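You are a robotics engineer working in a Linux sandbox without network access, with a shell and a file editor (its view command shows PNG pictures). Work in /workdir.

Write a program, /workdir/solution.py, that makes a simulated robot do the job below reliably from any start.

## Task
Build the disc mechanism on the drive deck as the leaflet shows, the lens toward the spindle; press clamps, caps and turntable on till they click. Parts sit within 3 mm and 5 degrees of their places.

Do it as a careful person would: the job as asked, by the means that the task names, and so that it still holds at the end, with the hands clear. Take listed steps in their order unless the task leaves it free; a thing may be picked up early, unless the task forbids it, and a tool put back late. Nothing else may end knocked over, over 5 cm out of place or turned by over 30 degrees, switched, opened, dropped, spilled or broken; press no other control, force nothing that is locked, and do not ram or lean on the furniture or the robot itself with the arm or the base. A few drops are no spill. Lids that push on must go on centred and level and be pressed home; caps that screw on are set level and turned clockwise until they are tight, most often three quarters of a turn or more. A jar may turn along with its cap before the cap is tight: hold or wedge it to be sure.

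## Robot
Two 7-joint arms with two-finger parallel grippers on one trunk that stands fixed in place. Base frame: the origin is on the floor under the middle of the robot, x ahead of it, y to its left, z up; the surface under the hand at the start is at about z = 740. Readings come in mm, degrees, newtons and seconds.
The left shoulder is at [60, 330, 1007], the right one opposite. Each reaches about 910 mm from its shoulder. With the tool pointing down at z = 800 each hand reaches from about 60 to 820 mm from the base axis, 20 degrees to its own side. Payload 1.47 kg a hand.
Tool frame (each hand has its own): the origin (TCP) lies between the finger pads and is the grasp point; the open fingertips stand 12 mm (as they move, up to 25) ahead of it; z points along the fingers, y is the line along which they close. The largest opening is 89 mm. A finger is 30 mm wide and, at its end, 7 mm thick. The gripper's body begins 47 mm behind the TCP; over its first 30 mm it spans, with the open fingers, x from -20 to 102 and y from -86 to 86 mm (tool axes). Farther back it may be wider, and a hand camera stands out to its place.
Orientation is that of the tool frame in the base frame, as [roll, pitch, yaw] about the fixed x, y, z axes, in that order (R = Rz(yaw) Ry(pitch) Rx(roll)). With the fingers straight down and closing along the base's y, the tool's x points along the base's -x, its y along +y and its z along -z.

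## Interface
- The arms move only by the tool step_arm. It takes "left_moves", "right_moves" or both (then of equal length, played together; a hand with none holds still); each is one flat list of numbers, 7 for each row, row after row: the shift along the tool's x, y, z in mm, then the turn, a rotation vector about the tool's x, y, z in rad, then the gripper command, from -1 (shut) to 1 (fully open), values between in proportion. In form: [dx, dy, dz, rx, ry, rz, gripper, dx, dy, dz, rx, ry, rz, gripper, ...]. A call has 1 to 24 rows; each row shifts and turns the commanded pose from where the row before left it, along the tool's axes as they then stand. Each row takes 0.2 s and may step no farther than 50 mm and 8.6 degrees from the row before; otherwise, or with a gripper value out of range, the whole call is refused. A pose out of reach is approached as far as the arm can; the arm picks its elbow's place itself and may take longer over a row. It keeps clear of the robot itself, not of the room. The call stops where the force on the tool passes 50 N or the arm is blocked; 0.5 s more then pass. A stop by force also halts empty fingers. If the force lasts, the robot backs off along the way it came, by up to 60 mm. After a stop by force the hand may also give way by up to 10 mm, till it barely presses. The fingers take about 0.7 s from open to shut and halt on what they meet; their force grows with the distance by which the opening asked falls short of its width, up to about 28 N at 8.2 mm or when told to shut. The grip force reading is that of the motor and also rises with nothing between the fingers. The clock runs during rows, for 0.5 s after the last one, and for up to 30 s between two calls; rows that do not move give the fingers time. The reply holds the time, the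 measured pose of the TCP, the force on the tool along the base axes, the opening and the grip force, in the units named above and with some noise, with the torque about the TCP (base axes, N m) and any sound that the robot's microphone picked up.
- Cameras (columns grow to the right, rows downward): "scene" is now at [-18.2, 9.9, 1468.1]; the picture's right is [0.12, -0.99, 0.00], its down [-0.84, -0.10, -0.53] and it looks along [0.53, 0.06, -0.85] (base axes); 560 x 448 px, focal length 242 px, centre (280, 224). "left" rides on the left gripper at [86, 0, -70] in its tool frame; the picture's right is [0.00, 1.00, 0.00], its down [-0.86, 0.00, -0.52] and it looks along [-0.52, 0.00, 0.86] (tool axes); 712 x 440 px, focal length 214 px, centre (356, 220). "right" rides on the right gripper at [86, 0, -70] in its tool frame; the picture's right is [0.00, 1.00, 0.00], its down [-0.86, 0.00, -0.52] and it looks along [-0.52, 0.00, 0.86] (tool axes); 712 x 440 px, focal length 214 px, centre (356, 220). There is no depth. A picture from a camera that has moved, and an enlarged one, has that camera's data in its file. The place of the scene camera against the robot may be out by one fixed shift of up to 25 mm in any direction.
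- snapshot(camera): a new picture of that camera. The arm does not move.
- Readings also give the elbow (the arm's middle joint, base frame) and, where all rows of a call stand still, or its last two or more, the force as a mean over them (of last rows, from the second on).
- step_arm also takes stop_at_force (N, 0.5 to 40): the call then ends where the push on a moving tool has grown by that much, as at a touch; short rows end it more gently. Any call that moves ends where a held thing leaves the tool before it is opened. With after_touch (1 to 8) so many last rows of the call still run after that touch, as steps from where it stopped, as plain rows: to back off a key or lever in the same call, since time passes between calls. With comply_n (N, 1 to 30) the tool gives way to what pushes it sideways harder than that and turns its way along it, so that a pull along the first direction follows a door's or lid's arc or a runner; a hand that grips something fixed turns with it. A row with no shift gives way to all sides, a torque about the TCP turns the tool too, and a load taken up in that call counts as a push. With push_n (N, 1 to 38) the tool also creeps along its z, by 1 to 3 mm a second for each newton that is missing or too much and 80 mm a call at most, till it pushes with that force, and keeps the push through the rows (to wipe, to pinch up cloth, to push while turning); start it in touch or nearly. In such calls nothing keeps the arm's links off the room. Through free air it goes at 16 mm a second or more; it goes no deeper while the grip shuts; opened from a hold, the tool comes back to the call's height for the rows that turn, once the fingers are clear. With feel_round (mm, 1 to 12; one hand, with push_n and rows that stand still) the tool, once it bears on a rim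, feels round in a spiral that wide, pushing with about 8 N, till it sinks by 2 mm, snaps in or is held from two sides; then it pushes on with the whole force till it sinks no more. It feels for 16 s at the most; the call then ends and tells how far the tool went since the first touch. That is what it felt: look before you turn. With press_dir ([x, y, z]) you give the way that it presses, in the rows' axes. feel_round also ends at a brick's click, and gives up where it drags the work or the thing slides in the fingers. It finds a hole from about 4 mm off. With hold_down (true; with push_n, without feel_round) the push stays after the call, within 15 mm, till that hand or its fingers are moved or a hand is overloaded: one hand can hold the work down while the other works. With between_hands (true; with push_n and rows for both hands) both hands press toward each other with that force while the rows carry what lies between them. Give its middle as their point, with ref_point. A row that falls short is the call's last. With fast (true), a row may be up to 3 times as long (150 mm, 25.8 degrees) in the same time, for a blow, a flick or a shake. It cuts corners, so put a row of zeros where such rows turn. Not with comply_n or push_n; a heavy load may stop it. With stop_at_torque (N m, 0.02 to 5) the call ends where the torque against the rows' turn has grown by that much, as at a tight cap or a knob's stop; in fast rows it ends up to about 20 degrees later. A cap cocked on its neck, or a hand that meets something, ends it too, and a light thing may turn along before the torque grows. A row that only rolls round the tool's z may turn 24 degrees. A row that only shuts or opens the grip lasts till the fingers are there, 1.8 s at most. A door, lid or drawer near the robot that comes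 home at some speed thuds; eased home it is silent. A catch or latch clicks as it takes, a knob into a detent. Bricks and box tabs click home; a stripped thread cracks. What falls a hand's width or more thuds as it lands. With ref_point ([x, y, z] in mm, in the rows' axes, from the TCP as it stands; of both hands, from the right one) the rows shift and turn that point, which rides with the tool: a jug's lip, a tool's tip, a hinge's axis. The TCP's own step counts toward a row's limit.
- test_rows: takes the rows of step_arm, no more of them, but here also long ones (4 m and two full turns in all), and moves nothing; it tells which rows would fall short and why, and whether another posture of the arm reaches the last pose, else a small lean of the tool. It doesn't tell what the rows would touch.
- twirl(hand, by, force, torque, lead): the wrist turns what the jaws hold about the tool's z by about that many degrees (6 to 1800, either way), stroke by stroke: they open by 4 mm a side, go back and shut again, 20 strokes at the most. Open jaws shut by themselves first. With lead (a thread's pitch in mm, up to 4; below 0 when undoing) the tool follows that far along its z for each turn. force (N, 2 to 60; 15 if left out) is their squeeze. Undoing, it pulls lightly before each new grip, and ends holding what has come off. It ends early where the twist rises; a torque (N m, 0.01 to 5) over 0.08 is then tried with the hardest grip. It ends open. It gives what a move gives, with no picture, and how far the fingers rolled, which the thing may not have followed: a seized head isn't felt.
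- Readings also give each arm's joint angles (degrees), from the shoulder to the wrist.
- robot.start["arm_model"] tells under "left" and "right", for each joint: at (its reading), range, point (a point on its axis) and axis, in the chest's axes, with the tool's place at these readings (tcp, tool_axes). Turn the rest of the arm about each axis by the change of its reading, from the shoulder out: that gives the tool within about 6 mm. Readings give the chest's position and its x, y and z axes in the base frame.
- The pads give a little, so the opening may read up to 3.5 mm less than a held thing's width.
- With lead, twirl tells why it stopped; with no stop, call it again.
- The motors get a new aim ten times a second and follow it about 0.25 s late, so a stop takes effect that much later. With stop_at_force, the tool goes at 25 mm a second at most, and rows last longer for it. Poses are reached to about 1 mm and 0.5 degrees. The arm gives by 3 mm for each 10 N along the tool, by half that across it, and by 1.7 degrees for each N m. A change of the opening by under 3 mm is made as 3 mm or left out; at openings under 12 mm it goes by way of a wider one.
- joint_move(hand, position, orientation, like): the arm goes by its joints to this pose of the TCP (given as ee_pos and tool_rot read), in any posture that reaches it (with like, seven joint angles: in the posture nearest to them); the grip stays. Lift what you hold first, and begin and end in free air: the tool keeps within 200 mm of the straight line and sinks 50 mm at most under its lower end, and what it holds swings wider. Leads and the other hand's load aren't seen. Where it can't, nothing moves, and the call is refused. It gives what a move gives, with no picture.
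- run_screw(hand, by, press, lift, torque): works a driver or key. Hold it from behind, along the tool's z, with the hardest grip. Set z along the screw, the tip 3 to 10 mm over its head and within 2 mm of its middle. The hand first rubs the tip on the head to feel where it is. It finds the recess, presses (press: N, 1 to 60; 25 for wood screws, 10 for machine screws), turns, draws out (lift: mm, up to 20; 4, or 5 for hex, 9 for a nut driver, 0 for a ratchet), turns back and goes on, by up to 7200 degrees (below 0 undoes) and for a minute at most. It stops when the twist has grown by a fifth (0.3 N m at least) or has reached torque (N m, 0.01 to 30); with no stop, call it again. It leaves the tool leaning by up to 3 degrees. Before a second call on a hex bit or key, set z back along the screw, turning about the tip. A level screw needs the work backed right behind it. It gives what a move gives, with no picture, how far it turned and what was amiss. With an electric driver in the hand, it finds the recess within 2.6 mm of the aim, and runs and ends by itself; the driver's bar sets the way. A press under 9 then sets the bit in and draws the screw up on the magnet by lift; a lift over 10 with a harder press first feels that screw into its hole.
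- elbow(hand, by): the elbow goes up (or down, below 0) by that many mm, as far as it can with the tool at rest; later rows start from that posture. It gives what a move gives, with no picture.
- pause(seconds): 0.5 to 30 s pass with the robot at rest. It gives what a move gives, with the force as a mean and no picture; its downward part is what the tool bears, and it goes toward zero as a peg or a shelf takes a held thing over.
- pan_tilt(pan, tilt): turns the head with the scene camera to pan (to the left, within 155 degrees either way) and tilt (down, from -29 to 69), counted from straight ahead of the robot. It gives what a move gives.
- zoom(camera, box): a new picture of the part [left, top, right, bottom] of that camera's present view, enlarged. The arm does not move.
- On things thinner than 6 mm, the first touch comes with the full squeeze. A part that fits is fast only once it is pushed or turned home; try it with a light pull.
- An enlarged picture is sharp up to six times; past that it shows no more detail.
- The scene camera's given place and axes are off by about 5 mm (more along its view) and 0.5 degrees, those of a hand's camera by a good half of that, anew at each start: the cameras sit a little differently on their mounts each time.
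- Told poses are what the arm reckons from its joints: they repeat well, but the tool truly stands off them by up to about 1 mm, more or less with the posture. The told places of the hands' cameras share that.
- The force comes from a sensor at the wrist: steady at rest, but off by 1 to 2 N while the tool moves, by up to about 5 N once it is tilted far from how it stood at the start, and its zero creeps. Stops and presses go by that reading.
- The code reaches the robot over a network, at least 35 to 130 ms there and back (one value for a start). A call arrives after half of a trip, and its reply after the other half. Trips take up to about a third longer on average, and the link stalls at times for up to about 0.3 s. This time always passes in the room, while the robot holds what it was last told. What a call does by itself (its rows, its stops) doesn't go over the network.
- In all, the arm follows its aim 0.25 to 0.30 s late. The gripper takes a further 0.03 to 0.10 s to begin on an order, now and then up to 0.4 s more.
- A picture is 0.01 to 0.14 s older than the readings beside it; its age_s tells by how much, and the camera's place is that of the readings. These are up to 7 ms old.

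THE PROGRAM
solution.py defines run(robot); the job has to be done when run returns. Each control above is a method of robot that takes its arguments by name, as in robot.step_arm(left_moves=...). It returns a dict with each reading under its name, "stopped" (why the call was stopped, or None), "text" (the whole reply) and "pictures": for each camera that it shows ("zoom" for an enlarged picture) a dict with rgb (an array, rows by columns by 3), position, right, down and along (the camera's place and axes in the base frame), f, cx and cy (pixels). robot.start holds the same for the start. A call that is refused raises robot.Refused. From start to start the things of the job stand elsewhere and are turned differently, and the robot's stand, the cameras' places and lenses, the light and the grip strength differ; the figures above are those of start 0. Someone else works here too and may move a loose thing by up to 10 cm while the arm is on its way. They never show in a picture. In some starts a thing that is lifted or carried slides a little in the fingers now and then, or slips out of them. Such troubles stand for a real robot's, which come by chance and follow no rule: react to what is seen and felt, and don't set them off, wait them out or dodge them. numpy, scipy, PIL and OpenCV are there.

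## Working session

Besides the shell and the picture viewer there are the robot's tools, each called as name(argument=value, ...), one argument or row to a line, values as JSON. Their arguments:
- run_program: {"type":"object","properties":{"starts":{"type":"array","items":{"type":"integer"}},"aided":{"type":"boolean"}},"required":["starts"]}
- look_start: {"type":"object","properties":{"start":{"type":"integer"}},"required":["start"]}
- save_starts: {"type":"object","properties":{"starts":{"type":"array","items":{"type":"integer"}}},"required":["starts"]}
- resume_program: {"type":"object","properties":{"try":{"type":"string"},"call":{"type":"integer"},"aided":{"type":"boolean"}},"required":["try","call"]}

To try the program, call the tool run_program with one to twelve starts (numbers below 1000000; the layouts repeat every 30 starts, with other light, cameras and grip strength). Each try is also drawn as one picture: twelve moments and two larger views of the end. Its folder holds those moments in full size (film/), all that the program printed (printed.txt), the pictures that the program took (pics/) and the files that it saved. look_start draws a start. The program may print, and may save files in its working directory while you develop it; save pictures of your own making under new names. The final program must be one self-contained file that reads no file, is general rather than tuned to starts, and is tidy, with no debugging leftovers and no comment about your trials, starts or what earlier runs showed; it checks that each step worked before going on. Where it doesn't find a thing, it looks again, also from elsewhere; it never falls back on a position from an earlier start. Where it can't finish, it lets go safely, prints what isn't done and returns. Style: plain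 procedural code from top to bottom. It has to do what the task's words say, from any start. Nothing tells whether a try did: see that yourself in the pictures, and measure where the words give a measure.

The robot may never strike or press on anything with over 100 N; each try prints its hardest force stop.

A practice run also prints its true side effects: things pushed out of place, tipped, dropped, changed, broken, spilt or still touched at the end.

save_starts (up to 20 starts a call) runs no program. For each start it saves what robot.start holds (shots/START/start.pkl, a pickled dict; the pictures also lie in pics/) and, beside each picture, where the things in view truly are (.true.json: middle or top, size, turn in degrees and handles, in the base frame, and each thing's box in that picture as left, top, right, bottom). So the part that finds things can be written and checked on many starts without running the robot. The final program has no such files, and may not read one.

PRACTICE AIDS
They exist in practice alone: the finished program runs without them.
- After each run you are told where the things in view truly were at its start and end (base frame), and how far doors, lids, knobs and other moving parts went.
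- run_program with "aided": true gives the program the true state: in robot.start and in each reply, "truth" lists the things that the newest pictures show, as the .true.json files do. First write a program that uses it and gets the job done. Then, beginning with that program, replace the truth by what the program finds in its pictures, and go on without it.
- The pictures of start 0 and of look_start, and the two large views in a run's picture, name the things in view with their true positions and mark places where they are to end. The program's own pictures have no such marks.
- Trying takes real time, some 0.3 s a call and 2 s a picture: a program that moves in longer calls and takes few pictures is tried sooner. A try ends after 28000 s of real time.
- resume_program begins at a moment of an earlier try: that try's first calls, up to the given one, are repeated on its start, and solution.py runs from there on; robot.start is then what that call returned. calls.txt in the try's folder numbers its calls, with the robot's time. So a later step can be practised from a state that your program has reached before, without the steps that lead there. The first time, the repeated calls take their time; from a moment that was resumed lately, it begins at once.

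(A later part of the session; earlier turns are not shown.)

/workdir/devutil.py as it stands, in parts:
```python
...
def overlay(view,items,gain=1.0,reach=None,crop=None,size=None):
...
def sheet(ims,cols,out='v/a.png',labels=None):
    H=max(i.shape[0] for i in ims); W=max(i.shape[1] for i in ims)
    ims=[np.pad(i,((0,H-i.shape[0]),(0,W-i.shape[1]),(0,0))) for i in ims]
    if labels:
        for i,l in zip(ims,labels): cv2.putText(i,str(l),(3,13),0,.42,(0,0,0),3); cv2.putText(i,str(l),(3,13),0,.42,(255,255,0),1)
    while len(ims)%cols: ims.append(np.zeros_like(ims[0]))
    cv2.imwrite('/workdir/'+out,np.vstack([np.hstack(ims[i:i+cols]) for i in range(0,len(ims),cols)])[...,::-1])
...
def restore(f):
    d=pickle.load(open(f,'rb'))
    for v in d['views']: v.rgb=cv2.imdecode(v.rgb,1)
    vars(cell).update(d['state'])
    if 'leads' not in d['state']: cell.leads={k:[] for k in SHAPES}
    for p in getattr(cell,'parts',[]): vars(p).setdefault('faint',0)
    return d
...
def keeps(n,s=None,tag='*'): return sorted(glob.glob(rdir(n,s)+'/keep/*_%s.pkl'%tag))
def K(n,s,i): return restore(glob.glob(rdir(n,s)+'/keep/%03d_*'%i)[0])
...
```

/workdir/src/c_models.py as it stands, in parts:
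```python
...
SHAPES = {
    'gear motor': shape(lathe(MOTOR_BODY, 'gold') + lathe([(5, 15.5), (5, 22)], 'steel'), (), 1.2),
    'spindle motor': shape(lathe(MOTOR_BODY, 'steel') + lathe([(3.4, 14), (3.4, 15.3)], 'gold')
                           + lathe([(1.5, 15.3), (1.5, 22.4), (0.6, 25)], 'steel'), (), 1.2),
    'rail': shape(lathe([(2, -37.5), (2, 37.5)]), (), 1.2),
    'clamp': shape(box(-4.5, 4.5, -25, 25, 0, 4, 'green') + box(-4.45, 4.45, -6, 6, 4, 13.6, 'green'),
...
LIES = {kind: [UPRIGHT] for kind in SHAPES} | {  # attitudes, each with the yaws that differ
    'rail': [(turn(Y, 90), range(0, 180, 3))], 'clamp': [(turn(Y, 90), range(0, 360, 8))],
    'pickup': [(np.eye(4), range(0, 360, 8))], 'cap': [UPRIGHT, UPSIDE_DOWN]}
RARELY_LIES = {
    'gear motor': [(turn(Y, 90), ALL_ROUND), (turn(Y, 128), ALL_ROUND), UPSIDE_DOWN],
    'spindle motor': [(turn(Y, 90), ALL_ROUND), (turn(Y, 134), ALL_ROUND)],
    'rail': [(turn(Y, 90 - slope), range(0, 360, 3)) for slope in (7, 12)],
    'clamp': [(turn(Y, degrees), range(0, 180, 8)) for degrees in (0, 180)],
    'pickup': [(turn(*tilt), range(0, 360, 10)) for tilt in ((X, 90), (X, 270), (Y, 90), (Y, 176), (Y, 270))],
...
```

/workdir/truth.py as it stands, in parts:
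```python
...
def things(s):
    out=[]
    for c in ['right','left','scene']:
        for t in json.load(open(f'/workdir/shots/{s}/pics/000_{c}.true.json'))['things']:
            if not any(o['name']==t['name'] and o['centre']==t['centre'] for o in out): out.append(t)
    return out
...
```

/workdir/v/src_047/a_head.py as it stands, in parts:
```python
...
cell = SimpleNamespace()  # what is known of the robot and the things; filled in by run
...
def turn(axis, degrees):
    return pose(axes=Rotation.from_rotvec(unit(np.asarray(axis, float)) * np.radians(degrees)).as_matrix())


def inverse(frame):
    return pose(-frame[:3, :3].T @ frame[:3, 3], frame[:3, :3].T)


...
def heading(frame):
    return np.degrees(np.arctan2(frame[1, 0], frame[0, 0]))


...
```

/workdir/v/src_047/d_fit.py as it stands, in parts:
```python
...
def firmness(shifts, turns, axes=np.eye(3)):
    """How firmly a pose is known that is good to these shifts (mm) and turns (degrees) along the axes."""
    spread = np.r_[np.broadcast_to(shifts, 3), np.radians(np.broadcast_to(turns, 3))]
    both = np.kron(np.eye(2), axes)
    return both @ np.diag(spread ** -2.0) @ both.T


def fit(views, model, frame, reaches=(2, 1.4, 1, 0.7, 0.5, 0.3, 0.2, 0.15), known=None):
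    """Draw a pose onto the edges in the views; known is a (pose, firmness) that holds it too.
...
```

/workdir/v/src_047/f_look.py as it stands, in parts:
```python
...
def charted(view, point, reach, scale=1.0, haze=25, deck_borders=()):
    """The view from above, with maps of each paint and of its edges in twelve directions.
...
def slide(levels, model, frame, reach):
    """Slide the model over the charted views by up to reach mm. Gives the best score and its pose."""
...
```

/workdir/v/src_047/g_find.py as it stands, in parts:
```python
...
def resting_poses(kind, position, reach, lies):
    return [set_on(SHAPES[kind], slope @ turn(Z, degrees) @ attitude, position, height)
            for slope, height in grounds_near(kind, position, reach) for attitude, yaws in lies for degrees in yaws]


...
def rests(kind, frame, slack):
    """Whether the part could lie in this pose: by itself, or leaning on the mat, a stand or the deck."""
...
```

```bash
cd /workdir; cat src/e_move.py; cat t4.py; cat resume.py x_resume.py
```

```text
# ---------------------------------------------------------------- the arms

HANDS = ('left', 'right')
SIDE = {'left': 1, 'right': -1}
DOWN = turn(Y, 180)  # fingers straight down, camera toward the robot
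FULL_GAP = 89.2
LEAST_GAP = 12.5  # smaller openings are reached only by way of a wider one
GIVE = 0.3  # mm by which the arm gives for each newton along the tool
READY = np.array([0.0, -35, 0, 135, 0, 80, 80])
PARKED = np.array([0.0, -62, 0, 125, 0, 117, 0])


def other(hand):
    return HANDS[1 - HANDS.index(hand)]


def arm_chain(hand, joints):
    """The tool's pose at these joint angles (rad), with a point on each joint's axis and the axis."""
    arm = cell.arms[hand]
    chain, points, axes = arm.chest, [], []
    for point, axis, change in zip(arm.points, arm.axes, joints - arm.joints):
        points.append(place(chain, point))
        axes.append(chain[:3, :3] @ axis)
        about = cv2.Rodrigues(axis * change)[0]
        chain = chain @ pose(point - about @ point, about)
    return chain @ arm.tool, np.array(points), np.array(axes)


def from_shoulder(hand, position):
    return position - place(cell.arms[hand].chest, cell.arms[hand].points[0])


def posture(hand, tool):
    """Joint angles (degrees) with the elbow up that reach the pose well inside their ranges, or None."""
    upright = aligning(tool[:3, 2], -Z) @ tool
    toward = np.degrees(np.arctan2(*from_shoulder(hand, place(tool, [0, 0, -250]))[1::-1]))
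    roll = SIDE[hand] * (heading(upright) - toward)
    joints = np.radians([-SIDE[hand] * toward, 20, 0, 105, 0, 55, (roll + 180) % 360 - 180])
    for _ in range(30):
        reached, points, axes = arm_chain(hand, joints)
        error = np.r_[offset(tool, reached) * [1, 1, 1, 300, 300, 300], -100 * joints[2]]
        if np.abs(error).max() < 0.01:
            joints = (np.degrees(joints) + 180) % 360 - 180
            inside = 20 < joints[3] < 178 and abs(joints[4]) < 110 and -80 < joints[5] < 150 and abs(joints[6]) < 163
            return joints if inside else None
        slope = np.r_[np.cross(axes, reached[:3, 3] - points).T, 300 * axes.T, 100 * np.eye(7)[2:3]]
        step = np.linalg.solve(slope.T @ slope + 100 * np.eye(7), slope.T @ error)
        joints = joints + step * min(1, 0.5 / np.abs(step).max())
    return None


def tool_pose(hand):
    axes = Rotation.from_euler('xyz', cell.reading[hand + '_tool_rot'], degrees=True).as_matrix()
    return raised(pose(cell.reading[hand + '_ee_pos'], axes), -cell.arms[hand].sag)


def joint_angles(hand):
    return np.array(cell.reading[hand + '_joint angles'])


def finger_gap(hand):
    return cell.reading[hand + '_finger_gap']


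def tool_force(hand):
    return np.array(cell.reading[hand + '_force'])


def waypoints(start, goal, step):
    """Poses a row apart on the straight way from the start to the goal."""
    whole = offset(goal, start)
    count = int(np.ceil(max(np.linalg.norm(whole[:3]) / step, np.linalg.norm(whole[3:]) / 0.13) - 1e-3))
    return [nudged(start, whole * (row + 1) / count) for row in range(count)]


def rows_through(hand, poses):
    arm, rows = cell.arms[hand], []
    for before, after in zip([arm.aim] + poses, poses):
        relative = inverse(before) @ after
        rows += [*relative[:3, 3], *rotation_vector(relative[:3, :3]), 2 * arm.opening / FULL_GAP - 1]
    return {hand + '_moves': [float(value) for value in rows]}


def heed(reading):
    cell.reading = reading
    cell.clicked |= 'snap' in reading['text'] or 'click' in reading['text']


def hold_still():
    heed(cell.robot.pause(seconds=0.5))


def play(hand, poses, **options):
    """Take the tool through the poses. Tells whether it ran to the end without a stop."""
    arm = cell.arms[hand]
    for first in range(0, len(poses), 24):
        piece = poses[first:first + 24]
        heed(cell.robot.step_arm(**rows_through(hand, piece), **options))
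        arm.aim = piece[-1]
        behind = np.linalg.norm(offset(tool_pose(hand), arm.aim).reshape(2, 3), axis=1) * [1, 100]
        if cell.reading['stopped'] or behind.max() > 3 + 2 * GIVE * np.linalg.norm(tool_force(hand)):
            arm.aim = tool_pose(hand)
            return False
    return True


def move(hand, goal, step=45.0, **options):
    """A short straight move."""
    return play(hand, waypoints(cell.arms[hand].aim, goal, step), **options)


def creep(hand, goal, slow):
    """A straight move, slow over so many last mm, that ends at a touch."""
    aim = cell.arms[hand].aim
    near = pose(slow * unit(aim[:3, 3] - goal[:3, 3])) @ goal
    play(hand, waypoints(aim, near, 4) + waypoints(near, goal, 1), stop_at_force=6)


def set_opening(hand, gap):
    arm = cell.arms[hand]
    if arm.opening != min(gap, FULL_GAP):
        arm.opening = float(min(gap, FULL_GAP))
        play(hand, [arm.aim] * 2)


def settle(hand, goal):
    """Take out what the tool is still short of a pose that it has nearly reached. Tells whether it is there."""
    for _ in range(4):
        error = offset(goal, tool_pose(hand))
        if np.linalg.norm(error[:3] * [1, 1, 0.5]) < 0.3 and np.linalg.norm(error[3:]) < 0.008:
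            break
        move(hand, nudged(cell.arms[hand].aim, error))
        if cell.reading['stopped']:
            return False
    return np.linalg.norm(offset(goal, tool_pose(hand))[:3]) < 2


def swing(hand, joints, halvings=2):
    """Go by the joints into this posture, in halves if that is refused. Tells whether the arm got there."""
    goal = arm_chain(hand, np.radians(joints))[0]
    position = raised(goal, cell.arms[hand].sag)[:3, 3].tolist()
    angles = Rotation.from_matrix(goal[:3, :3]).as_euler('xyz', degrees=True).tolist()
    try:
        heed(cell.robot.joint_move(hand=hand, position=position, orientation=angles, like=joints.tolist()))
    except cell.robot.Refused:
        halfway = (joint_angles(hand) + joints) / 2
        return halvings > 0 and swing(hand, halfway, halvings - 1) and swing(hand, joints, halvings - 1)
    arrived = not cell.reading['stopped'] and np.linalg.norm(tool_pose(hand)[:3, 3] - goal[:3, 3]) < 3
    cell.arms[hand].aim = goal if arrived else tool_pose(hand)
    return arrived


# ---------------------------------------------------------------- keeping clear

def surface_points(solids, spacing):
    """Points all over the faces of boxes."""
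    found = []
    for s in solids:
        ticks = [np.linspace(a, b, int(np.ceil((b - a) / spacing)) + 1) for a, b in zip(s.low, s.high)]
        grid = np.stack(np.meshgrid(*ticks), -1).reshape(-1, 3)
        found.append(grid[((grid == s.low) | (grid == s.high)).any(1)])
    return np.vstack(found)


BODY_POINTS = surface_points(HAND_BODY + HAND_CAMERA, 12)


@lru_cache
def finger_points(gap):
    """Points on the fingers, closer together toward the tips, whose corners are rounded."""
    solids = finger_solids(gap)
    points = np.vstack([surface_points(solids[0:2] + solids[4:6], 3.5), surface_points(solids[2:4] + solids[6:8], 8)])
    corner = (np.abs(points[:, 0]) == 15) & (points[:, 2] == tip_ahead(gap))
    points[corner] -= np.sign(points[corner]) * [0.9, 0, 0.9]
    return points


def distances(model, local, within=np.inf):
    """How far each point, given in the model's frame, lies outside it (below 0 inside), counted up to within."""
    near = ((model.bounds[:, 0] < local.max(0) + within) & (model.bounds[:, 1] > local.min(0) - within)).all(1)
    boxes, cones, local = model.boxes[near[:len(model.boxes)]], model.cones[near[len(model.boxes):]], local[:, None, :]
    beyond = np.maximum(boxes[:, 0] - local, local - boxes[:, 1])
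    radial = np.linalg.norm(local[..., :2] - cones[:, :2], axis=2) - np.maximum(cones[:, 2], cones[:, 4])
    axial = np.maximum(cones[:, 3] - local[..., 2], local[..., 2] - cones[:, 5])
    beyond = np.concatenate([beyond, np.stack([radial, axial, np.full_like(axial, -1e3)], 2)], 1)
    return (np.linalg.norm(np.maximum(beyond, 0), axis=2) + np.minimum(beyond.max(2), 0)).min(1, initial=within)


def things(but=None):
    """The (model, pose) of everything known to stand on the table, the mat aside."""
    fixed = [(DECK_BODY, cell.deck), (STANDS, cell.mat), (LEAFLET_BLOCK, cell.leaflet), (SURROUNDINGS, cell.mat)]
    parts = [(SHAPES[part.kind], part.frame) for part in cell.parts if part is not but and part.frame is not None]
    return [(model, frame) for model, frame in fixed if frame is not None] + parts


def room_for(points, obstacles, enough=20.0):
    """The least distance from the points to the obstacles, counted up to enough."""
    least, low, high = enough, points.min(0), points.max(0)
    for model, frame in obstacles:
        middle = place(frame, model.middle)
        if np.maximum(low - middle, middle - high).max() < model.radius + least:
            local = place(inverse(frame), points)
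            near = local[((local > model.low - least - 1) & (local < model.high + least + 1)).all(1)]
            if len(near):
                least = min(least, distances(model, near, max(least, 0)).min())
    return least


def over_ground(points):
    """The least height of the points over the table, the mat and the deck's top."""
    grounds = [(model, frame) for model, frame in ((MAT_BLOCK, cell.mat), (DECK_TOP, cell.deck)) if frame is not None]
    return min(points[:, 2].min() - TABLE_Z, room_for(points, grounds, 100))


def link_points(hand, joints):
    """Points along the middle of the arm, from the shoulder to the hand."""
    tool, points, axes = arm_chain(hand, np.radians(joints))
    forearm = points[4] + axes[4] * ((points[3] - points[4]) @ axes[4])
    corners = [points[1], points[3], forearm, points[5], place(tool, -220 * Z), place(tool, -60 * Z)]
    return np.vstack([np.linspace(a, b, 6) for a, b in zip(corners, corners[1:])])


def between_arms(hand, links, other_joints):
    return np.linalg.norm(links[:, None] - link_points(other(hand), other_joints), axis=2).min() - 150


def arm_room(hand, joints):
    """How much room the arm's links have in this posture, the other arm counted."""
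    links = link_points(hand, joints)
    return min(over_ground(links) - 50, room_for(links[:-2], things(), 100) - 50,
               between_arms(hand, links, joint_angles(other(hand))))


def within_reach(hand, tool, but=None):
    """Whether the arm reaches the pose with its links and the hand's body clear of everything."""
    body, obstacles = place(tool, BODY_POINTS), things(but)
    if over_ground(body) < 8 or room_for(body, obstacles, 8) < 6:
        return False
    joints = posture(hand, tool)
    if joints is None:
        return False
    links = link_points(hand, joints)
    low = links[14:-5][links[14:-5, 2] < 1130]
    clear_of_trunk = (np.linalg.norm(low[:, :2] - links[0, :2], axis=1) > 150).all()
    return (clear_of_trunk and over_ground(links[:-5]) > 75 and room_for(links[:-5], obstacles, 75) > 70
            and between_arms(hand, links, PARKED) > 40)


def raised(frame, height):
    return shift(z=height) @ frame


def gain_room(hand):
    """Draw an arm that stands close to something straight away from it."""
    joints = now = joint_angles(hand)
    for _ in range(25):
        room = arm_room(hand, joints)
        if room < 30:
            joints = joints + unit(np.array([arm_room(hand, joints + step) - room for step in np.eye(7)]))
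    if joints is not now:
        swing(hand, joints)


def swing_clear(hand, joints):
    """Swing into the posture high over the table, by way of another one where the arm has no room."""
    def clear(start, end, margin):
        needed = min(margin, arm_room(hand, start))
        for between in np.linspace(start, end, 24)[1:]:
            body = place(arm_chain(hand, np.radians(between))[0], BODY_POINTS[::5])
            if arm_room(hand, between) < needed or body[:, 2].min() < 900 or room_for(body, things(), 40) < 30:
                return False
        return True

    now = joint_angles(hand)
    if clear(now, joints, 25):
        return swing(hand, joints)
    chance = np.random.default_rng(0)
    for margin in np.linspace(25, -5, 2000):
        detour = now + chance.random() * (joints - now) + chance.normal(size=7) * [20, 20, 20, 12, 12, 10, 0]
        if clear(now, detour, margin) and clear(detour, joints, margin):
            return swing(hand, detour) and swing(hand, joints)
    return False


def travel(hand, goal):
    """Go up clear of everything, across, and down to the goal. Tells whether the tool got there."""
    arm = cell.arms[hand]
    park(other(hand))
    if arm.parked and not swing_clear(hand, READY):
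        return False
    arm.parked = False
    points = np.vstack([BODY_POINTS, finger_points(round(finger_gap(hand)))[::5]])
    if arm.holds:
        points = np.vstack([points, place(arm.grip, SHAPES[arm.holds.kind].points[::3])])
    obstacles = things(arm.holds)

    def clear(joints):
        swept = place(arm_chain(hand, np.radians(joints))[0], points)
        return over_ground(swept) > 25 and room_for(swept, obstacles, 12) > 11 and arm_room(hand, joints) > 15

    for floor in MAT_Z + np.array([32, 55, 76, 110, 150, 200]):
        start, end = [raised(frame, max(0, floor - place(frame, points)[:, 2].min())) for frame in (arm.aim, goal)]
        first, last = posture(hand, start), posture(hand, end)
        if first is not None and last is not None and all(map(clear, np.linspace(first, last, 20))):
            return move(hand, start) and swing(hand, last) and move(hand, goal, 25, stop_at_force=15)
    if np.abs(joint_angles(hand) - READY).max() < 5:
        return False
    toward = arm_chain(hand, np.radians(READY))[0][:3, 3] - arm.aim[:3, 3]
    return (move(hand, raised(arm.aim, max(0, 900 - arm.aim[2, 3]))) and move(hand, pose(0.3 * toward) @ arm.aim)
            and swing_clear(hand, READY) and travel(hand, goal))


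def park(hand):
    """Fold the arm back over its shoulder."""
    arm = cell.arms[hand]
    if not arm.parked:
        move(hand, raised(arm.aim, max(0, 900 - arm.aim[2, 3])))
        arm.parked = swing_clear(hand, np.r_[PARKED[:6], joint_angles(hand)[6]])


from devutil import *
import devutil
for a in sys.argv[1:]:
    n,s=map(int,a.split(':')); vs=surveyed(n,s)
    f='v/parts%d_%d.pkl'%(n,s)
    if os.path.exists(f): cell.parts=pickle.load(open(f,'rb'))
    else:
        cell.parts=[SimpleNamespace(kind=kind, frame=None, seat=None, failed=[]) for kind, _, _ in STEPS]
        identify(vs,False)
        for p in cell.parts:
            if p.frame is None: follow_lead(p,.1)
        pickle.dump(cell.parts,open(f,'wb'))
    T=true_things(s%30)
    bad=[p.kind for p in cell.parts if p.frame is None or min(np.linalg.norm(middle_of(p.kind,p.frame)-t['centre']) for t in T if KIND.get(t['name'])==p.kind)>9]
    out=[]; t0=time.time()
    for part,(k,seat,e) in zip(cell.parts,STEPS):
        cell.seatings={}; o=k[:4]
        for _ in range(4):
            p=choose_grip(part,part.frame,seat)
            if p is None: o+=' NONE'; break
            o+=' %s%.0f'%(p.hand[0],p.cost)+('/w%d'%p.width if k=='rail' else '')
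            for h in HANDS: cell.arms[h].parked=h!=p.hand
            if p.home is not None: break
            t1=time.time(); sp=best_spots(p.hand,part,inverse(p.tool),p.width,seat)
            o+='(c%.0f w%.0f %.0fs)'%(setting_down(k,inverse(p.tool),p.width)[0],p.width,time.time()-t1)
            if not sp: o+='NOSPOT'; break
            part.frame=landed(k,sp[0]@inverse(p.tool))
        part.frame=cell.deck@seat; part.seat=seat
        if '(' in o or 'NONE' in o or p.cost>10 or k=='rail': out.append(o)
    print(s,bad,'%.0fs'%(time.time()-t0),'; '.join(out),flush=True)
"""resume.py RUN START STEPINDEX [extra.py]: build a solution that continues from the kept state before that step"""
import sys,subprocess
from devutil import *
n,s,i=map(int,sys.argv[1:4])
for f in keeps(n,s,'step'):
    d=pickle.load(open(f,'rb'))
    if sum(p.seat is not None for p in d['state']['parts'])==i: break
else: raise SystemExit('no such step')
open('x_resume.py','w').write(f'''
def restore_state(robot):
    begin(robot); d=_pk.load(open({f!r},'rb')); d['state'].pop('reading')
    for h in HANDS: d['state']['arms'][h]=SimpleNamespace(**{{**vars(cell.arms[h]),**vars(d['state']['arms'][h])}})
    d['state']['parts']=[SimpleNamespace(**{{**vars(a),**vars(b)}}) for a,b in zip(cell.parts,d['state']['parts'])]
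    vars(cell).update(d['state']); _CALLS[0]=d.get('call',0)
def run(robot):
    restore_state(robot); print(len(build(STEPS[{i}:{os.environ.get('END','')}])),'undone')
''')
subprocess.run(['python3','build.py','dev','x_resume.py']+sys.argv[4:]); print('try',os.path.basename(rdir(n,s)),'call',d.get('call'))

def restore_state(robot):
    begin(robot); d=_pk.load(open('/workdir/runs/037_start90/keep/037_last.pkl','rb')); d['state'].pop('reading')
    for h in HANDS: d['state']['arms'][h]=SimpleNamespace(**{**vars(cell.arms[h]),**vars(d['state']['arms'][h])})
    d['state']['parts']=[SimpleNamespace(**{**vars(a),**vars(b)}) for a,b in zip(cell.parts,d['state']['parts'])]
    vars(cell).update(d['state']); _CALLS[0]=d.get('call',0)
def run(robot):
    restore_state(robot); print(len(build(STEPS[4:5])),'undone')
```

save_starts(
  starts=[20,21,22,23,24,25,26,27,28,29],
)

```text
shots/20: start.pkl, pics/000_scene.true.json, pics/000_right.true.json, pics/000_left.true.json
shots/21: start.pkl, pics/000_scene.true.json, pics/000_right.true.json, pics/000_left.true.json
shots/22: start.pkl, pics/000_scene.true.json, pics/000_right.true.json, pics/000_left.true.json
shots/23: start.pkl, pics/000_scene.true.json, pics/000_right.true.json, pics/000_left.true.json
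shots/24: start.pkl, pics/000_scene.true.json, pics/000_right.true.json, pics/000_left.true.json
shots/25: start.pkl, pics/000_scene.true.json, pics/000_right.true.json, pics/000_left.true.json
shots/26: start.pkl, pics/000_scene.true.json, pics/000_right.true.json, pics/000_left.true.json
shots/27: start.pkl, pics/000_scene.true.json, pics/000_right.true.json, pics/000_left.true.json
shots/28: start.pkl, pics/000_scene.true.json, pics/000_right.true.json, pics/000_left.true.json
shots/29: start.pkl, pics/000_scene.true.json, pics/000_right.true.json, pics/000_left.true.json
```

```bash
cd /workdir && export OMP_NUM_THREADS=1 OPENBLAS_NUM_THREADS=1 && cat truth.py && cat > q10.py <<'E'
from devutil import *
best={}
for d in sorted(glob.glob('runs/0[2-4]*_start*')):
    n,s=int(d[5:8]),int(d.split('start')[1])
    if n>=24 and keeps(n,s,'step') and keeps(n,s,'tile'): best[s%30]=(n,s)
pickle.dump(best,open('v/best.pkl','wb'))
for l,(n,s) in sorted(best.items()):
    restore(keeps(n,s,'step')[0])
    dk=inverse(cell.mat)@cell.deck; lf=inverse(cell.mat)@cell.leaflet
    print(l,n,s,'mat',cell.mat[:2,3].round(),round(heading(cell.mat)),'deck',dk[:2,3].round(),round(heading(dk)),'leaf',lf[:2,3].round(),round(heading(lf@turn(Z,90)))-90)
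E
python3 q10.py
```

```text
import json,glob,numpy as np
def things(s):
    out=[]
    for c in ['right','left','scene']:
        for t in json.load(open(f'/workdir/shots/{s}/pics/000_{c}.true.json'))['things']:
            if not any(o['name']==t['name'] and o['centre']==t['centre'] for o in out): out.append(t)
    return out
if __name__=='__main__':
    import sys
    for s in range(int(sys.argv[1]),int(sys.argv[2])):
        T=things(s)
        d=[t for t in T if t['name']=='drive deck'][0]
        print(s,len(T),'deck',d['centre'],d['yaw'],d['size'], '| odd:',[(t['name'],t['tilt'],t['foot_top_z']) for t in T if t['tilt']>1 or (t['foot_top_z'][0] not in (748,740))])
0 40 120 mat [462.  54.] 1 deck [-11. -61.] -177 leaf [199.  52.] 0
1 46 121 mat [576.  16.] 14 deck [-35.  31.] -25 leaf [197.  13.] 3
2 46 152 mat [488.  16.] 11 deck [94. 15.] 89 leaf [199. -84.] -4
3 37 93 mat [483. 136.] 12 deck [17. 48.] -7 leaf [198.  41.] -3
4 37 94 mat [473.  59.] 4 deck [10. 36.] -6 leaf [202. -27.] 4
5 37 95 mat [586. -70.] -4 deck [25.  0.] -90 leaf [186.  -5.] -1
6 46 126 mat [431.  64.] -3 deck [ 47. -38.] 0 leaf [201.  25.] 6
7 40 97 mat [493.  49.] 2 deck [ 32. -13.] 93 leaf [208.  56.] 3
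8 46 188 mat [428.  59.] -3 deck [ 5. 78.] 88 leaf [186.   2.] -2
9 40 99 mat [483. -33.] -9 deck [24. 37.] 10 leaf [198. -46.] 1
10 37 100 mat [481. -35.] -7 deck [-14. -16.] 56 leaf [209. -31.] 6
11 46 131 mat [584. -75.] -5 deck [34. 65.] -20 leaf [188.  99.] 3
12 37 102 mat [430.  29.] 5 deck [-28.  -2.] 104 leaf [201. -35.] 2
13 40 103 mat [ 486. -116.] -15 deck [49. 44.] 172 leaf [ 191. -132.] 0
14 46 134 mat [547. -51.] 2 deck [-50. 121.] 166 leaf [202. -22.] -2
15 46 315 mat [504.  23.] 13 deck [ 64. -68.] 2 leaf [200. -16.] 1
16 46 136 mat [488. -47.] 8 deck [-61.  25.] -164 leaf [195. -46.] -2
17 46 137 mat [571. -57.] 1 deck [14. 15.] -169 leaf [204.   4.] 3
18 40 108 mat [609. -60.] -9 deck [-39.  -4.] 88 leaf [201.  83.] -4
19 46 139 mat [ 502. -109.] -2 deck [-40.  21.] 85 leaf [202. -64.] 7
22 48 22 mat [467.  33.] -5 deck [25.  0.] -90 leaf [208.  29.] 5
27 48 27 mat [551.  92.] 12 deck [89. -5.] 78 leaf [212.   6.] 1
```

```bash
cd /workdir && python3 truth.py 0 30 | cut -c1-330; python3 - <<'E'
from truth import *
print(things(22)[4])
E
```

```text
0 16 deck [452.0, -7.0, 777.0] -176.0 [224.0, 144.0, 58.0] | odd: [('green rail clamp', 90, [748.0, 757.0]), ('green rail clamp', 90, [748.0, 757.0]), ('black turntable', 24, [738.0, 766.0])]
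1 16 deck [535.0, 37.0, 777.0] -11.0 [224.0, 144.0, 58.0] | odd: [('steel guide rail', 8, [740.0, 754.0]), ('green rail clamp', 90, [748.0, 757.0]), ('green rail clamp', 90, [748.0, 757.0])]
2 16 deck [577.0, 49.0, 777.0] 100.0 [224.0, 144.0, 58.0] | odd: [('gold gear motor', 35, [737.0, 774.0]), ('white gear', 18, [739.0, 767.0]), ('green rail clamp', 90, [748.0, 757.0]), ('green rail clamp', 90, [748.0, 757.0]), ('black turntable', 33, [737.0, 770.0])]
3 16 deck [490.0, 187.0, 777.0] 5.0 [224.0, 144.0, 58.0] | odd: [('gold gear motor', 30, [737.0, 773.0]), ('green rail clamp', 90, [748.0, 757.0]), ('green rail clamp', 90, [748.0, 757.0])]
4 16 deck [482.0, 95.0, 777.0] -3.0 [224.0, 144.0, 58.0] | odd: [('green rail clamp', 90, [748.0, 757.0]), ('green rail clamp', 90, [748.0, 757.0])]
5 16 deck [611.0, -72.0, 777.0] -94.0 [224.0, 144.0, 58.0] | odd: [('silver spindle motor', 32, [739.0, 773.0]), ('green rail clamp', 90, [748.0, 757.0]), ('green rail clamp', 90, [740.0, 749.0])]
6 16 deck [476.0, 24.0, 777.0] -3.0 [224.0, 144.0, 58.0] | odd: [('green rail clamp', 90, [748.0, 757.0]), ('green rail clamp', 90, [748.0, 757.0])]
7 16 deck [526.0, 37.0, 777.0] 96.0 [224.0, 144.0, 58.0] | odd: [('large cream gear', 12, [738.0, 769.0]), ('small blue gear', 25, [738.0, 766.0]), ('laser pickup', 26, [739.0, 774.0]), ('green rail clamp', 90, [748.0, 757.0]), ('green rail clamp', 90, [748.0, 757.0])]
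8 16 deck [436.0, 138.0, 777.0] 85.0 [224.0, 144.0, 58.0] | odd: [('gold gear motor', 25, [737.0, 772.0]), ('red gear cap', 180, [740.0, 752.0]), ('green rail clamp', 90, [748.0, 757.0]), ('green rail clamp', 90, [748.0, 757.0])]
9 16 deck [512.0, 1.0, 777.0] 1.0 [224.0, 144.0, 58.0] | odd: [('green rail clamp', 90, [748.0, 757.0]), ('green rail clamp', 90, [748.0, 757.0])]
10 16 deck [466.0, -49.0, 777.0] 49.0 [224.0, 144.0, 58.0] | odd: [('green rail clamp', 90, [740.0, 749.0]), ('green rail clamp', 69, [740.0, 762.0])]
11 16 deck [623.0, -14.0, 777.0] -26.0 [224.0, 144.0, 58.0] | odd: [('large cream gear', 10, [740.0, 765.0]), ('green rail clamp', 90, [748.0, 757.0]), ('green rail clamp', 90, [748.0, 757.0]), ('black turntable', 25, [738.0, 767.0])]
12 16 deck [403.0, 24.0, 777.0] 108.0 [224.0, 144.0, 58.0] | odd: [('steel guide rail', 11, [748.0, 765.0]), ('green rail clamp', 90, [748.0, 757.0]), ('green rail clamp', 90, [748.0, 757.0])]
13 16 deck [545.0, -86.0, 777.0] 157.0 [224.0, 144.0, 58.0] | odd: [('orange gear', 19, [738.0, 767.0]), ('green rail clamp', 90, [748.0, 757.0]), ('green rail clamp', 122, [737.0, 760.0])]
14 16 deck [493.0, 68.0, 777.0] 168.0 [224.0, 144.0, 58.0] | odd: [('gold gear motor', 25, [738.0, 771.0]), ('large cream gear', 10, [738.0, 766.0]), ('small blue gear', 34, [738.0, 769.0]), ('green rail clamp', 90, [748.0, 757.0]), ('green rail clamp', 90, [748.0, 757.0])]
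15 16 deck [583.0, -28.0, 777.0] 16.0 [224.0, 144.0, 58.0] | odd: [('silver spindle motor', 24, [739.0, 773.0]), ('gold gear motor', 32, [739.0, 771.0]), ('green rail clamp', 90, [748.0, 757.0]), ('green rail clamp', 90, [748.0, 757.0])]
16 16 deck [424.0, -32.0, 777.0] -156.0 [224.0, 144.0, 58.0] | odd: [('steel guide rail', 22, [739.0, 745.0]), ('green rail clamp', 90, [748.0, 757.0]), ('green rail clamp', 90, [748.0, 757.0])]
17 16 deck [584.0, -41.0, 777.0] -168.0 [224.0, 144.0, 58.0] | odd: [('steel guide rail', 17, [748.0, 765.0]), ('green rail clamp', 90, [748.0, 757.0]), ('green rail clamp', 90, [748.0, 757.0])]
18 16 deck [569.0, -58.0, 777.0] 79.0 [224.0, 144.0, 58.0] | odd: [('gold gear motor', 90, [735.0, 769.0]), ('laser pickup', 22, [736.0, 776.0]), ('green rail clamp', 90, [748.0, 757.0]), ('green rail clamp', 90, [748.0, 757.0])]
19 16 deck [463.0, -85.0, 777.0] 83.0 [224.0, 144.0, 58.0] | odd: [('green rail clamp', 90, [748.0, 757.0]), ('green rail clamp', 90, [748.0, 757.0])]
20 16 deck [517.0, 28.0, 777.0] -88.0 [224.0, 144.0, 58.0] | odd: [('gold gear motor', 38, [736.0, 774.0]), ('small blue gear', 36, [738.0, 770.0]), ('green rail clamp', 90, [748.0, 757.0]), ('green rail clamp', 180, [740.0, 754.0])]
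21 16 deck [521.0, -37.0, 777.0] -99.0 [224.0, 144.0, 58.0] | odd: [('silver spindle motor', 24, [739.0, 773.0]), ('gold gear motor', 35, [737.0, 774.0]), ('green rail clamp', 90, [748.0, 757.0]), ('green rail clamp', 90, [748.0, 757.0]), ('black turntable', 19, [739.0, 763.0])]
22 16 deck [492.0, 31.0, 777.0] -95.0 [224.0, 144.0, 58.0] | odd: [('large cream gear', 9, [739.0, 764.0]), ('green rail clamp', 90, [748.0, 757.0]), ('green rail clamp', 90, [748.0, 757.0]), ('black turntable', 20, [738.0, 764.0])]
23 16 deck [522.0, -54.0, 777.0] -101.0 [224.0, 144.0, 58.0] | odd: [('large cream gear', 11, [738.0, 768.0]), ('laser pickup', 23, [736.0, 774.0]), ('green rail clamp', 90, [748.0, 757.0]), ('green rail clamp', 67, [740.0, 762.0])]
24 16 deck [560.0, -107.0, 777.0] 113.0 [224.0, 144.0, 58.0] | odd: [('green rail clamp', 90, [748.0, 757.0]), ('green rail clamp', 90, [748.0, 757.0])]
25 16 deck [615.0, -54.0, 777.0] -88.0 [224.0, 144.0, 58.0] | odd: [('silver spindle motor', 24, [738.0, 774.0]), ('green rail clamp', 90, [748.0, 757.0]), ('green rail clamp', 90, [748.0, 757.0]), ('black turntable', 23, [738.0, 766.0])]
26 16 deck [605.0, 42.0, 777.0] 172.0 [224.0, 144.0, 58.0] | odd: [('gold gear motor', 32, [738.0, 772.0]), ('white gear', 24, [740.0, 770.0]), ('steel guide rail', 44, [747.0, 753.0]), ('green rail clamp', 90, [748.0, 757.0]), ('green rail clamp', 90, [748.0, 757.0])]
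27 16 deck [639.0, 105.0, 777.0] 89.0 [224.0, 144.0, 58.0] | odd: [('laser pickup', 17, [737.0, 770.0]), ('green rail clamp', 90, [748.0, 757.0]), ('green rail clamp', 90, [748.0, 757.0])]
28 16 deck [557.0, -14.0, 777.0] -19.0 [224.0, 144.0, 58.0] | odd: [('green rail clamp', 90, [748.0, 757.0]), ('green rail clamp', 90, [748.0, 757.0])]
29 16 deck [438.0, 28.0, 777.0] -82.0 [224.0, 144.0, 58.0] | odd: [('green rail clamp', 90, [748.0, 757.0]), ('green rail clamp', 90, [748.0, 757.0])]
{'name': 'large cream gear', 'centre': [509.0, 436.0, 752.0], 'size': [56.0, 56.0, 15.0], 'yaw': 5.0, 'tilt': 9, 'foot_top_z': [739.0, 764.0], 'box': [586, 199, 617, 224]}
```

```bash
cd /workdir && export OMP_NUM_THREADS=1 OPENBLAS_NUM_THREADS=1; sed -n 1,150p src/f_look.py; cat > q11.py <<'E'
from devutil import *
d=K(48,22,62); views=d['views']; kind=d['kind']; model=SHAPES[kind]; position=d['position']
levels=[charted(v,position,2*model.radius+21,1.2,25) for v in views]
ims=[];L=[]
for lies in (LIES[kind],RARELY_LIES[kind]):
    sl=sorted([slide(levels,model,f,16) for f in resting_poses(kind,position,16,lies)],key=lambda e:-e[0])
    for s,f in sl[:4]:
        fr,sup=fit(views,model,f,known=(f,firmness(2,5)))
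        print(round(s,2),rests(kind,f,2.5),f[:3,3].round(1),f[:3,2].round(2),round(sup,2),fr[:3,3].round(1),fr[:3,2].round(2))
    fr=fit(views,model,sl[0][1],known=(sl[0][1],firmness(2,5)))[0]
    ims+=[overlay(v,[(model,fr)],reach=.3,crop=1.3,size=400) for v in views]
sheet(ims,4)
E
python3 q11.py
```

```text
# ---------------------------------------------------------------- looking

HAND_EYE = pose((86, 0, -70), np.array([[0, 1, 0], [-0.856, 0, -0.517], [-0.517, 0, 0.856]]).T)
PICTURE, FOCAL = np.array([712, 440]), 214


def hand_view(hand, picture):
    arm = cell.arms[hand]
    own = shape(finger_solids(finger_gap(hand) - 1) + HAND_BODY[:2], (), 20)
    view = make_view(picture, arm.mount, [(own, tool_pose(hand))])
    view.hand, view.tool = hand, tool_pose(hand)
    return view


def look(hand, point, reach):
    """An enlarged picture of what lies within reach mm of the point."""
    local = place(inverse(tool_pose(hand) @ HAND_EYE), point)
    depth = max(local[2], 20)
    half = np.clip(reach * FOCAL * np.linalg.norm(local) / depth ** 2, 37, 219) * PICTURE / PICTURE[1]
    centre = np.clip(PICTURE / 2 + FOCAL * local[:2] / depth, half, PICTURE - half)
    corners = [int(round(value)) for value in (*(centre - half), *(centre + half))]
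    return hand_view(hand, cell.robot.zoom(camera=hand, box=corners)['pictures']['zoom'])


def from_above(view, point, reach, scale):
    """The view as if the camera looked straight down: a square round the point, with scale pixels a mm."""
    half = int(reach * scale)
    eye = view.camera[:3, 3]
    level = SimpleNamespace(camera=pose(eye, np.diag([1.0, -1, -1])), f=scale * (eye[2] - point[2]), blurred={},
                            centre=half - scale * (point - eye)[:2] * [1, -1], blockers=[], hand=view.hand)
    ticks = np.arange(-half, half + 1) / scale
    ground = point + np.stack(np.meshgrid(ticks, -ticks, [0]), -1)[:, :, 0]
    level.rgb = sample(view, project(view, ground)[0], 0.4 * view.f / np.linalg.norm(point - eye) / scale)
    coarse = ground[::4, ::4]
    seen = in_sight(view, coarse.reshape(-1, 3)).reshape(coarse.shape[:2])
    level.seen = np.kron(ndimage.minimum_filter(seen, 3), np.ones((4, 4)))[:len(ticks), :len(ticks)] > 0
    return level


def charted(view, point, reach, scale=1.0, haze=25, deck_borders=()):
    """The view from above, with maps of each paint and of its edges in twelve directions.

    The mat's borders and those given of the deck are left out, and haze weakens the edges among dark things.
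    """
    level = from_above(view, point, reach, scale)
    smooth = cv2.GaussianBlur(level.rgb, (0, 0), 0.5)
    dx, dy = cv2.Sobel(smooth, -1, 1, 0) / 4, cv2.Sobel(smooth, -1, 0, 1) / 4
    xx, xy, yy = (dx * dx).sum(2), (dx * dy).sum(2), (dy * dy).sum(2)
    across = 0.5 * np.arctan2(2 * xy, xx - yy)
    contrast = (xx + yy) / (smooth.mean(2) + haze) ** 2
    strength = level.seen * contrast / (contrast + 0.15 ** 2)
    for frame, (a, b, width) in [*product([cell.mat], MAT_BORDERS), *product([cell.deck], deck_borders)]:
        ends = project(level, place(frame, [a, b]))[0]
        border = cv2.line(np.zeros_like(across), *ends.round().astype(int).tolist(), 1, int(width * scale))
        strength *= 1 - border * (np.cos(across - np.arctan2(*(ends[1] - ends[0])[::-1])) ** 2 < 0.07)
    level.edges = np.array([cv2.GaussianBlur(strength * (np.sin(across - direction) ** 8 - 0.27) / 0.73, (0, 0), 0.6)
                            for direction in np.radians(range(0, 180, 15), dtype=np.float32)])
    telling = np.array([{'steel': 0.15, 'white': 0.6}.get(paint, 1) for paint in PAINTS], np.float32)
    level.paints = level.seen * paint_maps(level.rgb, cell.arms[view.hand].white) * telling[:, None, None]
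    return level


def paint_maps(rgb, white):
    """For each paint, how well the colours match it, from -1 to 1."""
    light = np.log((rgb + 8) / (white + 8)).astype(np.float32)
    tones = (light[..., 0] - light[..., 1], light[..., 1] - light[..., 2], light.max(-1))
    maps = []
    for ranges in PAINTS.values():
        outside = [np.maximum(low - tone, tone - high) / soft
                   for tone, (low, high), soft in zip(tones, ranges, (0.03, 0.04, 0.1))]
        maps.append(1 - np.clip(np.max(outside, axis=0), 0, 2))
    return np.array(maps)


def painted_points(model, eye):
    """Points evenly all over what the eye sees of the model's paint, and which paint each shows."""
    across = aligning(Z, unit(model.middle - eye))[:3, :2]
    grid = np.mgrid[-1:1:15j, -1:1:15j].reshape(2, -1).T
    rays = model.middle - eye + model.radius * grid @ across.T
    hits = cast(model, eye, rays)
    paints = model.paints[hits.argmin(1)]
    met = np.isfinite(hits.min(1)) & (paints >= 0)
    return eye + rays[met] * hits.min(1)[met, None], paints[met]


def summed(maps, layers, pixels, half):
    """The sum of the maps at the pixels, each in its layer, for every shift of them by up to half."""
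    corners = np.round(pixels).astype(int) - half
    inside = ((corners >= 0) & (corners < len(maps[0]) - 2 * half)).all(1)
    windows = np.lib.stride_tricks.sliding_window_view(maps, (2 * half + 1, 2 * half + 1), (1, 2))
    return windows[layers[inside], corners[inside, 1], corners[inside, 0]].sum(0)


def slide(levels, model, frame, reach):
    """Slide the model over the charted views by up to reach mm. Gives the best score and its pose."""
    scale = np.mean([level.f / project(level, place(frame, model.middle))[1] for level in levels])
    half, score = int(reach * scale), 0
    for level in levels:
        eye = place(inverse(frame), level.camera[:3, 3])
        edges = visible_edges(model, eye)
        pixels = project(level, place(frame, edges[:, :3]))[0]
        along = project(level, place(frame, edges[:, :3] + edges[:, 3:]))[0] - pixels
        directions = np.round(np.degrees(np.arctan2(along[:, 1], along[:, 0])) / 15).astype(int) % 12
        apart = np.unique(pixels // 2.5 @ [1, 4096], return_index=True)[1]
        evidence = summed(level.edges, directions[apart], pixels[apart], half)
        if model is SHAPES['rail']:  # a line that runs on past both ends is something else
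            onward = np.diff(project(level, place(frame, [-15 * Z, 15 * Z]))[0], axis=0)
            ends = [(side, apart[side * edges[apart, 2] > 12]) for side in (-1, 1)]
            past = [summed(level.edges, directions[end], pixels[end] + side * onward, half) for side, end in ends]
            evidence -= 2.5 * ndimage.maximum_filter(np.maximum(*past), 4).clip(0)
        points, paints = painted_points(model, eye)
        colour = summed(level.paints, paints, project(level, place(frame, points))[0], half)
        score = score + evidence / np.sqrt(len(apart)) + 0.4 * colour / np.sqrt(max(len(paints), 1))
    row, column = np.unravel_index(score.argmax(), score.shape)
    return score.max() / len(levels), shift((column - half) / scale, (half - row) / scale) @ frame


def best_slide(levels, model, frames, reach):
    return max((slide(levels, model, frame, reach) for frame in frames), key=lambda found: found[0])


def best_rectangle(views, test, centre, reach, size, headings, scale):
    """The level rectangle of this size, within reach of the centre, that best marks off what passes the test."""
    evidence = 0
    for view in views:
        level = from_above(view, centre, reach + max(size) / 2, scale)
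        ticks = (np.arange(len(level.rgb)) - len(level.rgb) // 2) / scale
        ground = centre + np.stack(np.meshgrid(ticks, -ticks, [0]), -1)[:, :, 0]
        evidence = evidence + (level.seen * test(level.rgb, ground)).astype(np.float32)
    half = int((np.hypot(*size) / 2 + 20) * scale)
    ticks = np.arange(-half, half + 1) / scale
    grid = np.stack(np.meshgrid(ticks, -ticks, [0]), -1)[:, :, 0]
    found = []
    for degrees in headings:
        outside = (np.abs(place(turn(Z, -degrees), grid)[..., :2]) - np.array(size) / 2).max(2)
        kernel = np.where(outside < 0, 1, np.where(outside < 16, -1, 0)).astype(np.float32)
        score = cv2.filter2D(evidence, -1, kernel, borderType=cv2.BORDER_CONSTANT)
        score[np.linalg.norm(ground - centre, axis=2) > reach] = -np.inf
        found.append((score.max(), degrees, ground.reshape(-1, 3)[score.argmax()]))
    _, degrees, position = max(found, key=lambda entry: entry[0])
    return pose(position) @ turn(Z, degrees)


def greyish(rgb, brighter_than):
    return (np.ptp(rgb, axis=-1) < 0.27 * rgb.max(-1)) & (rgb.mean(-1) > brighter_than)


def lying_flat(frame, slack=30.0):
    """What is known of a thing that lies on the table at about this pose."""
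    return frame, firmness((slack, slack, 0.02), (0.005, 0.005, 10))
6.26 False [509.8 434.1 745.7] [0.02 0.21 0.98] 0.7 [509.1 435.  744.1] [0.01 0.15 0.99]
5.97 False [508.3 434.8 740. ] [0. 0. 1.] 0.44 [508.8 435.2 741.2] [0.06 0.06 1.  ]
5.1 False [512.8 436.1 750.2] [0.03 0.37 0.93] 0.32 [511.9 435.9 748.3] [0.05 0.31 0.95]
4.29 False [508.8 439.3 754.8] [0.05 0.54 0.84] 0.25 [508.8 438.4 751.9] [0.01 0.5  0.87]
5.38 True [509.1 437.3 754.8] [ 0. -0. -1.] 0.45 [509.1 436.  751.6] [ 0.01 -0.02 -1.  ]
5.36 True [509.3 436.8 755.3] [-0.03  0.07 -1.  ] 0.43 [509.1 436.  751.8] [-0.02  0.   -1.  ]
5.35 True [510.2 436.1 755.4] [ 0.08  0.06 -0.99] 0.41 [509.2 435.9 751.5] [ 0.06 -0.04 -1.  ]
5.22 True [509.4 436.4 755.8] [ 0.19  0.02 -0.98] 0.39 [509.1 436.1 751.8] [ 0.11 -0.08 -0.99]
```

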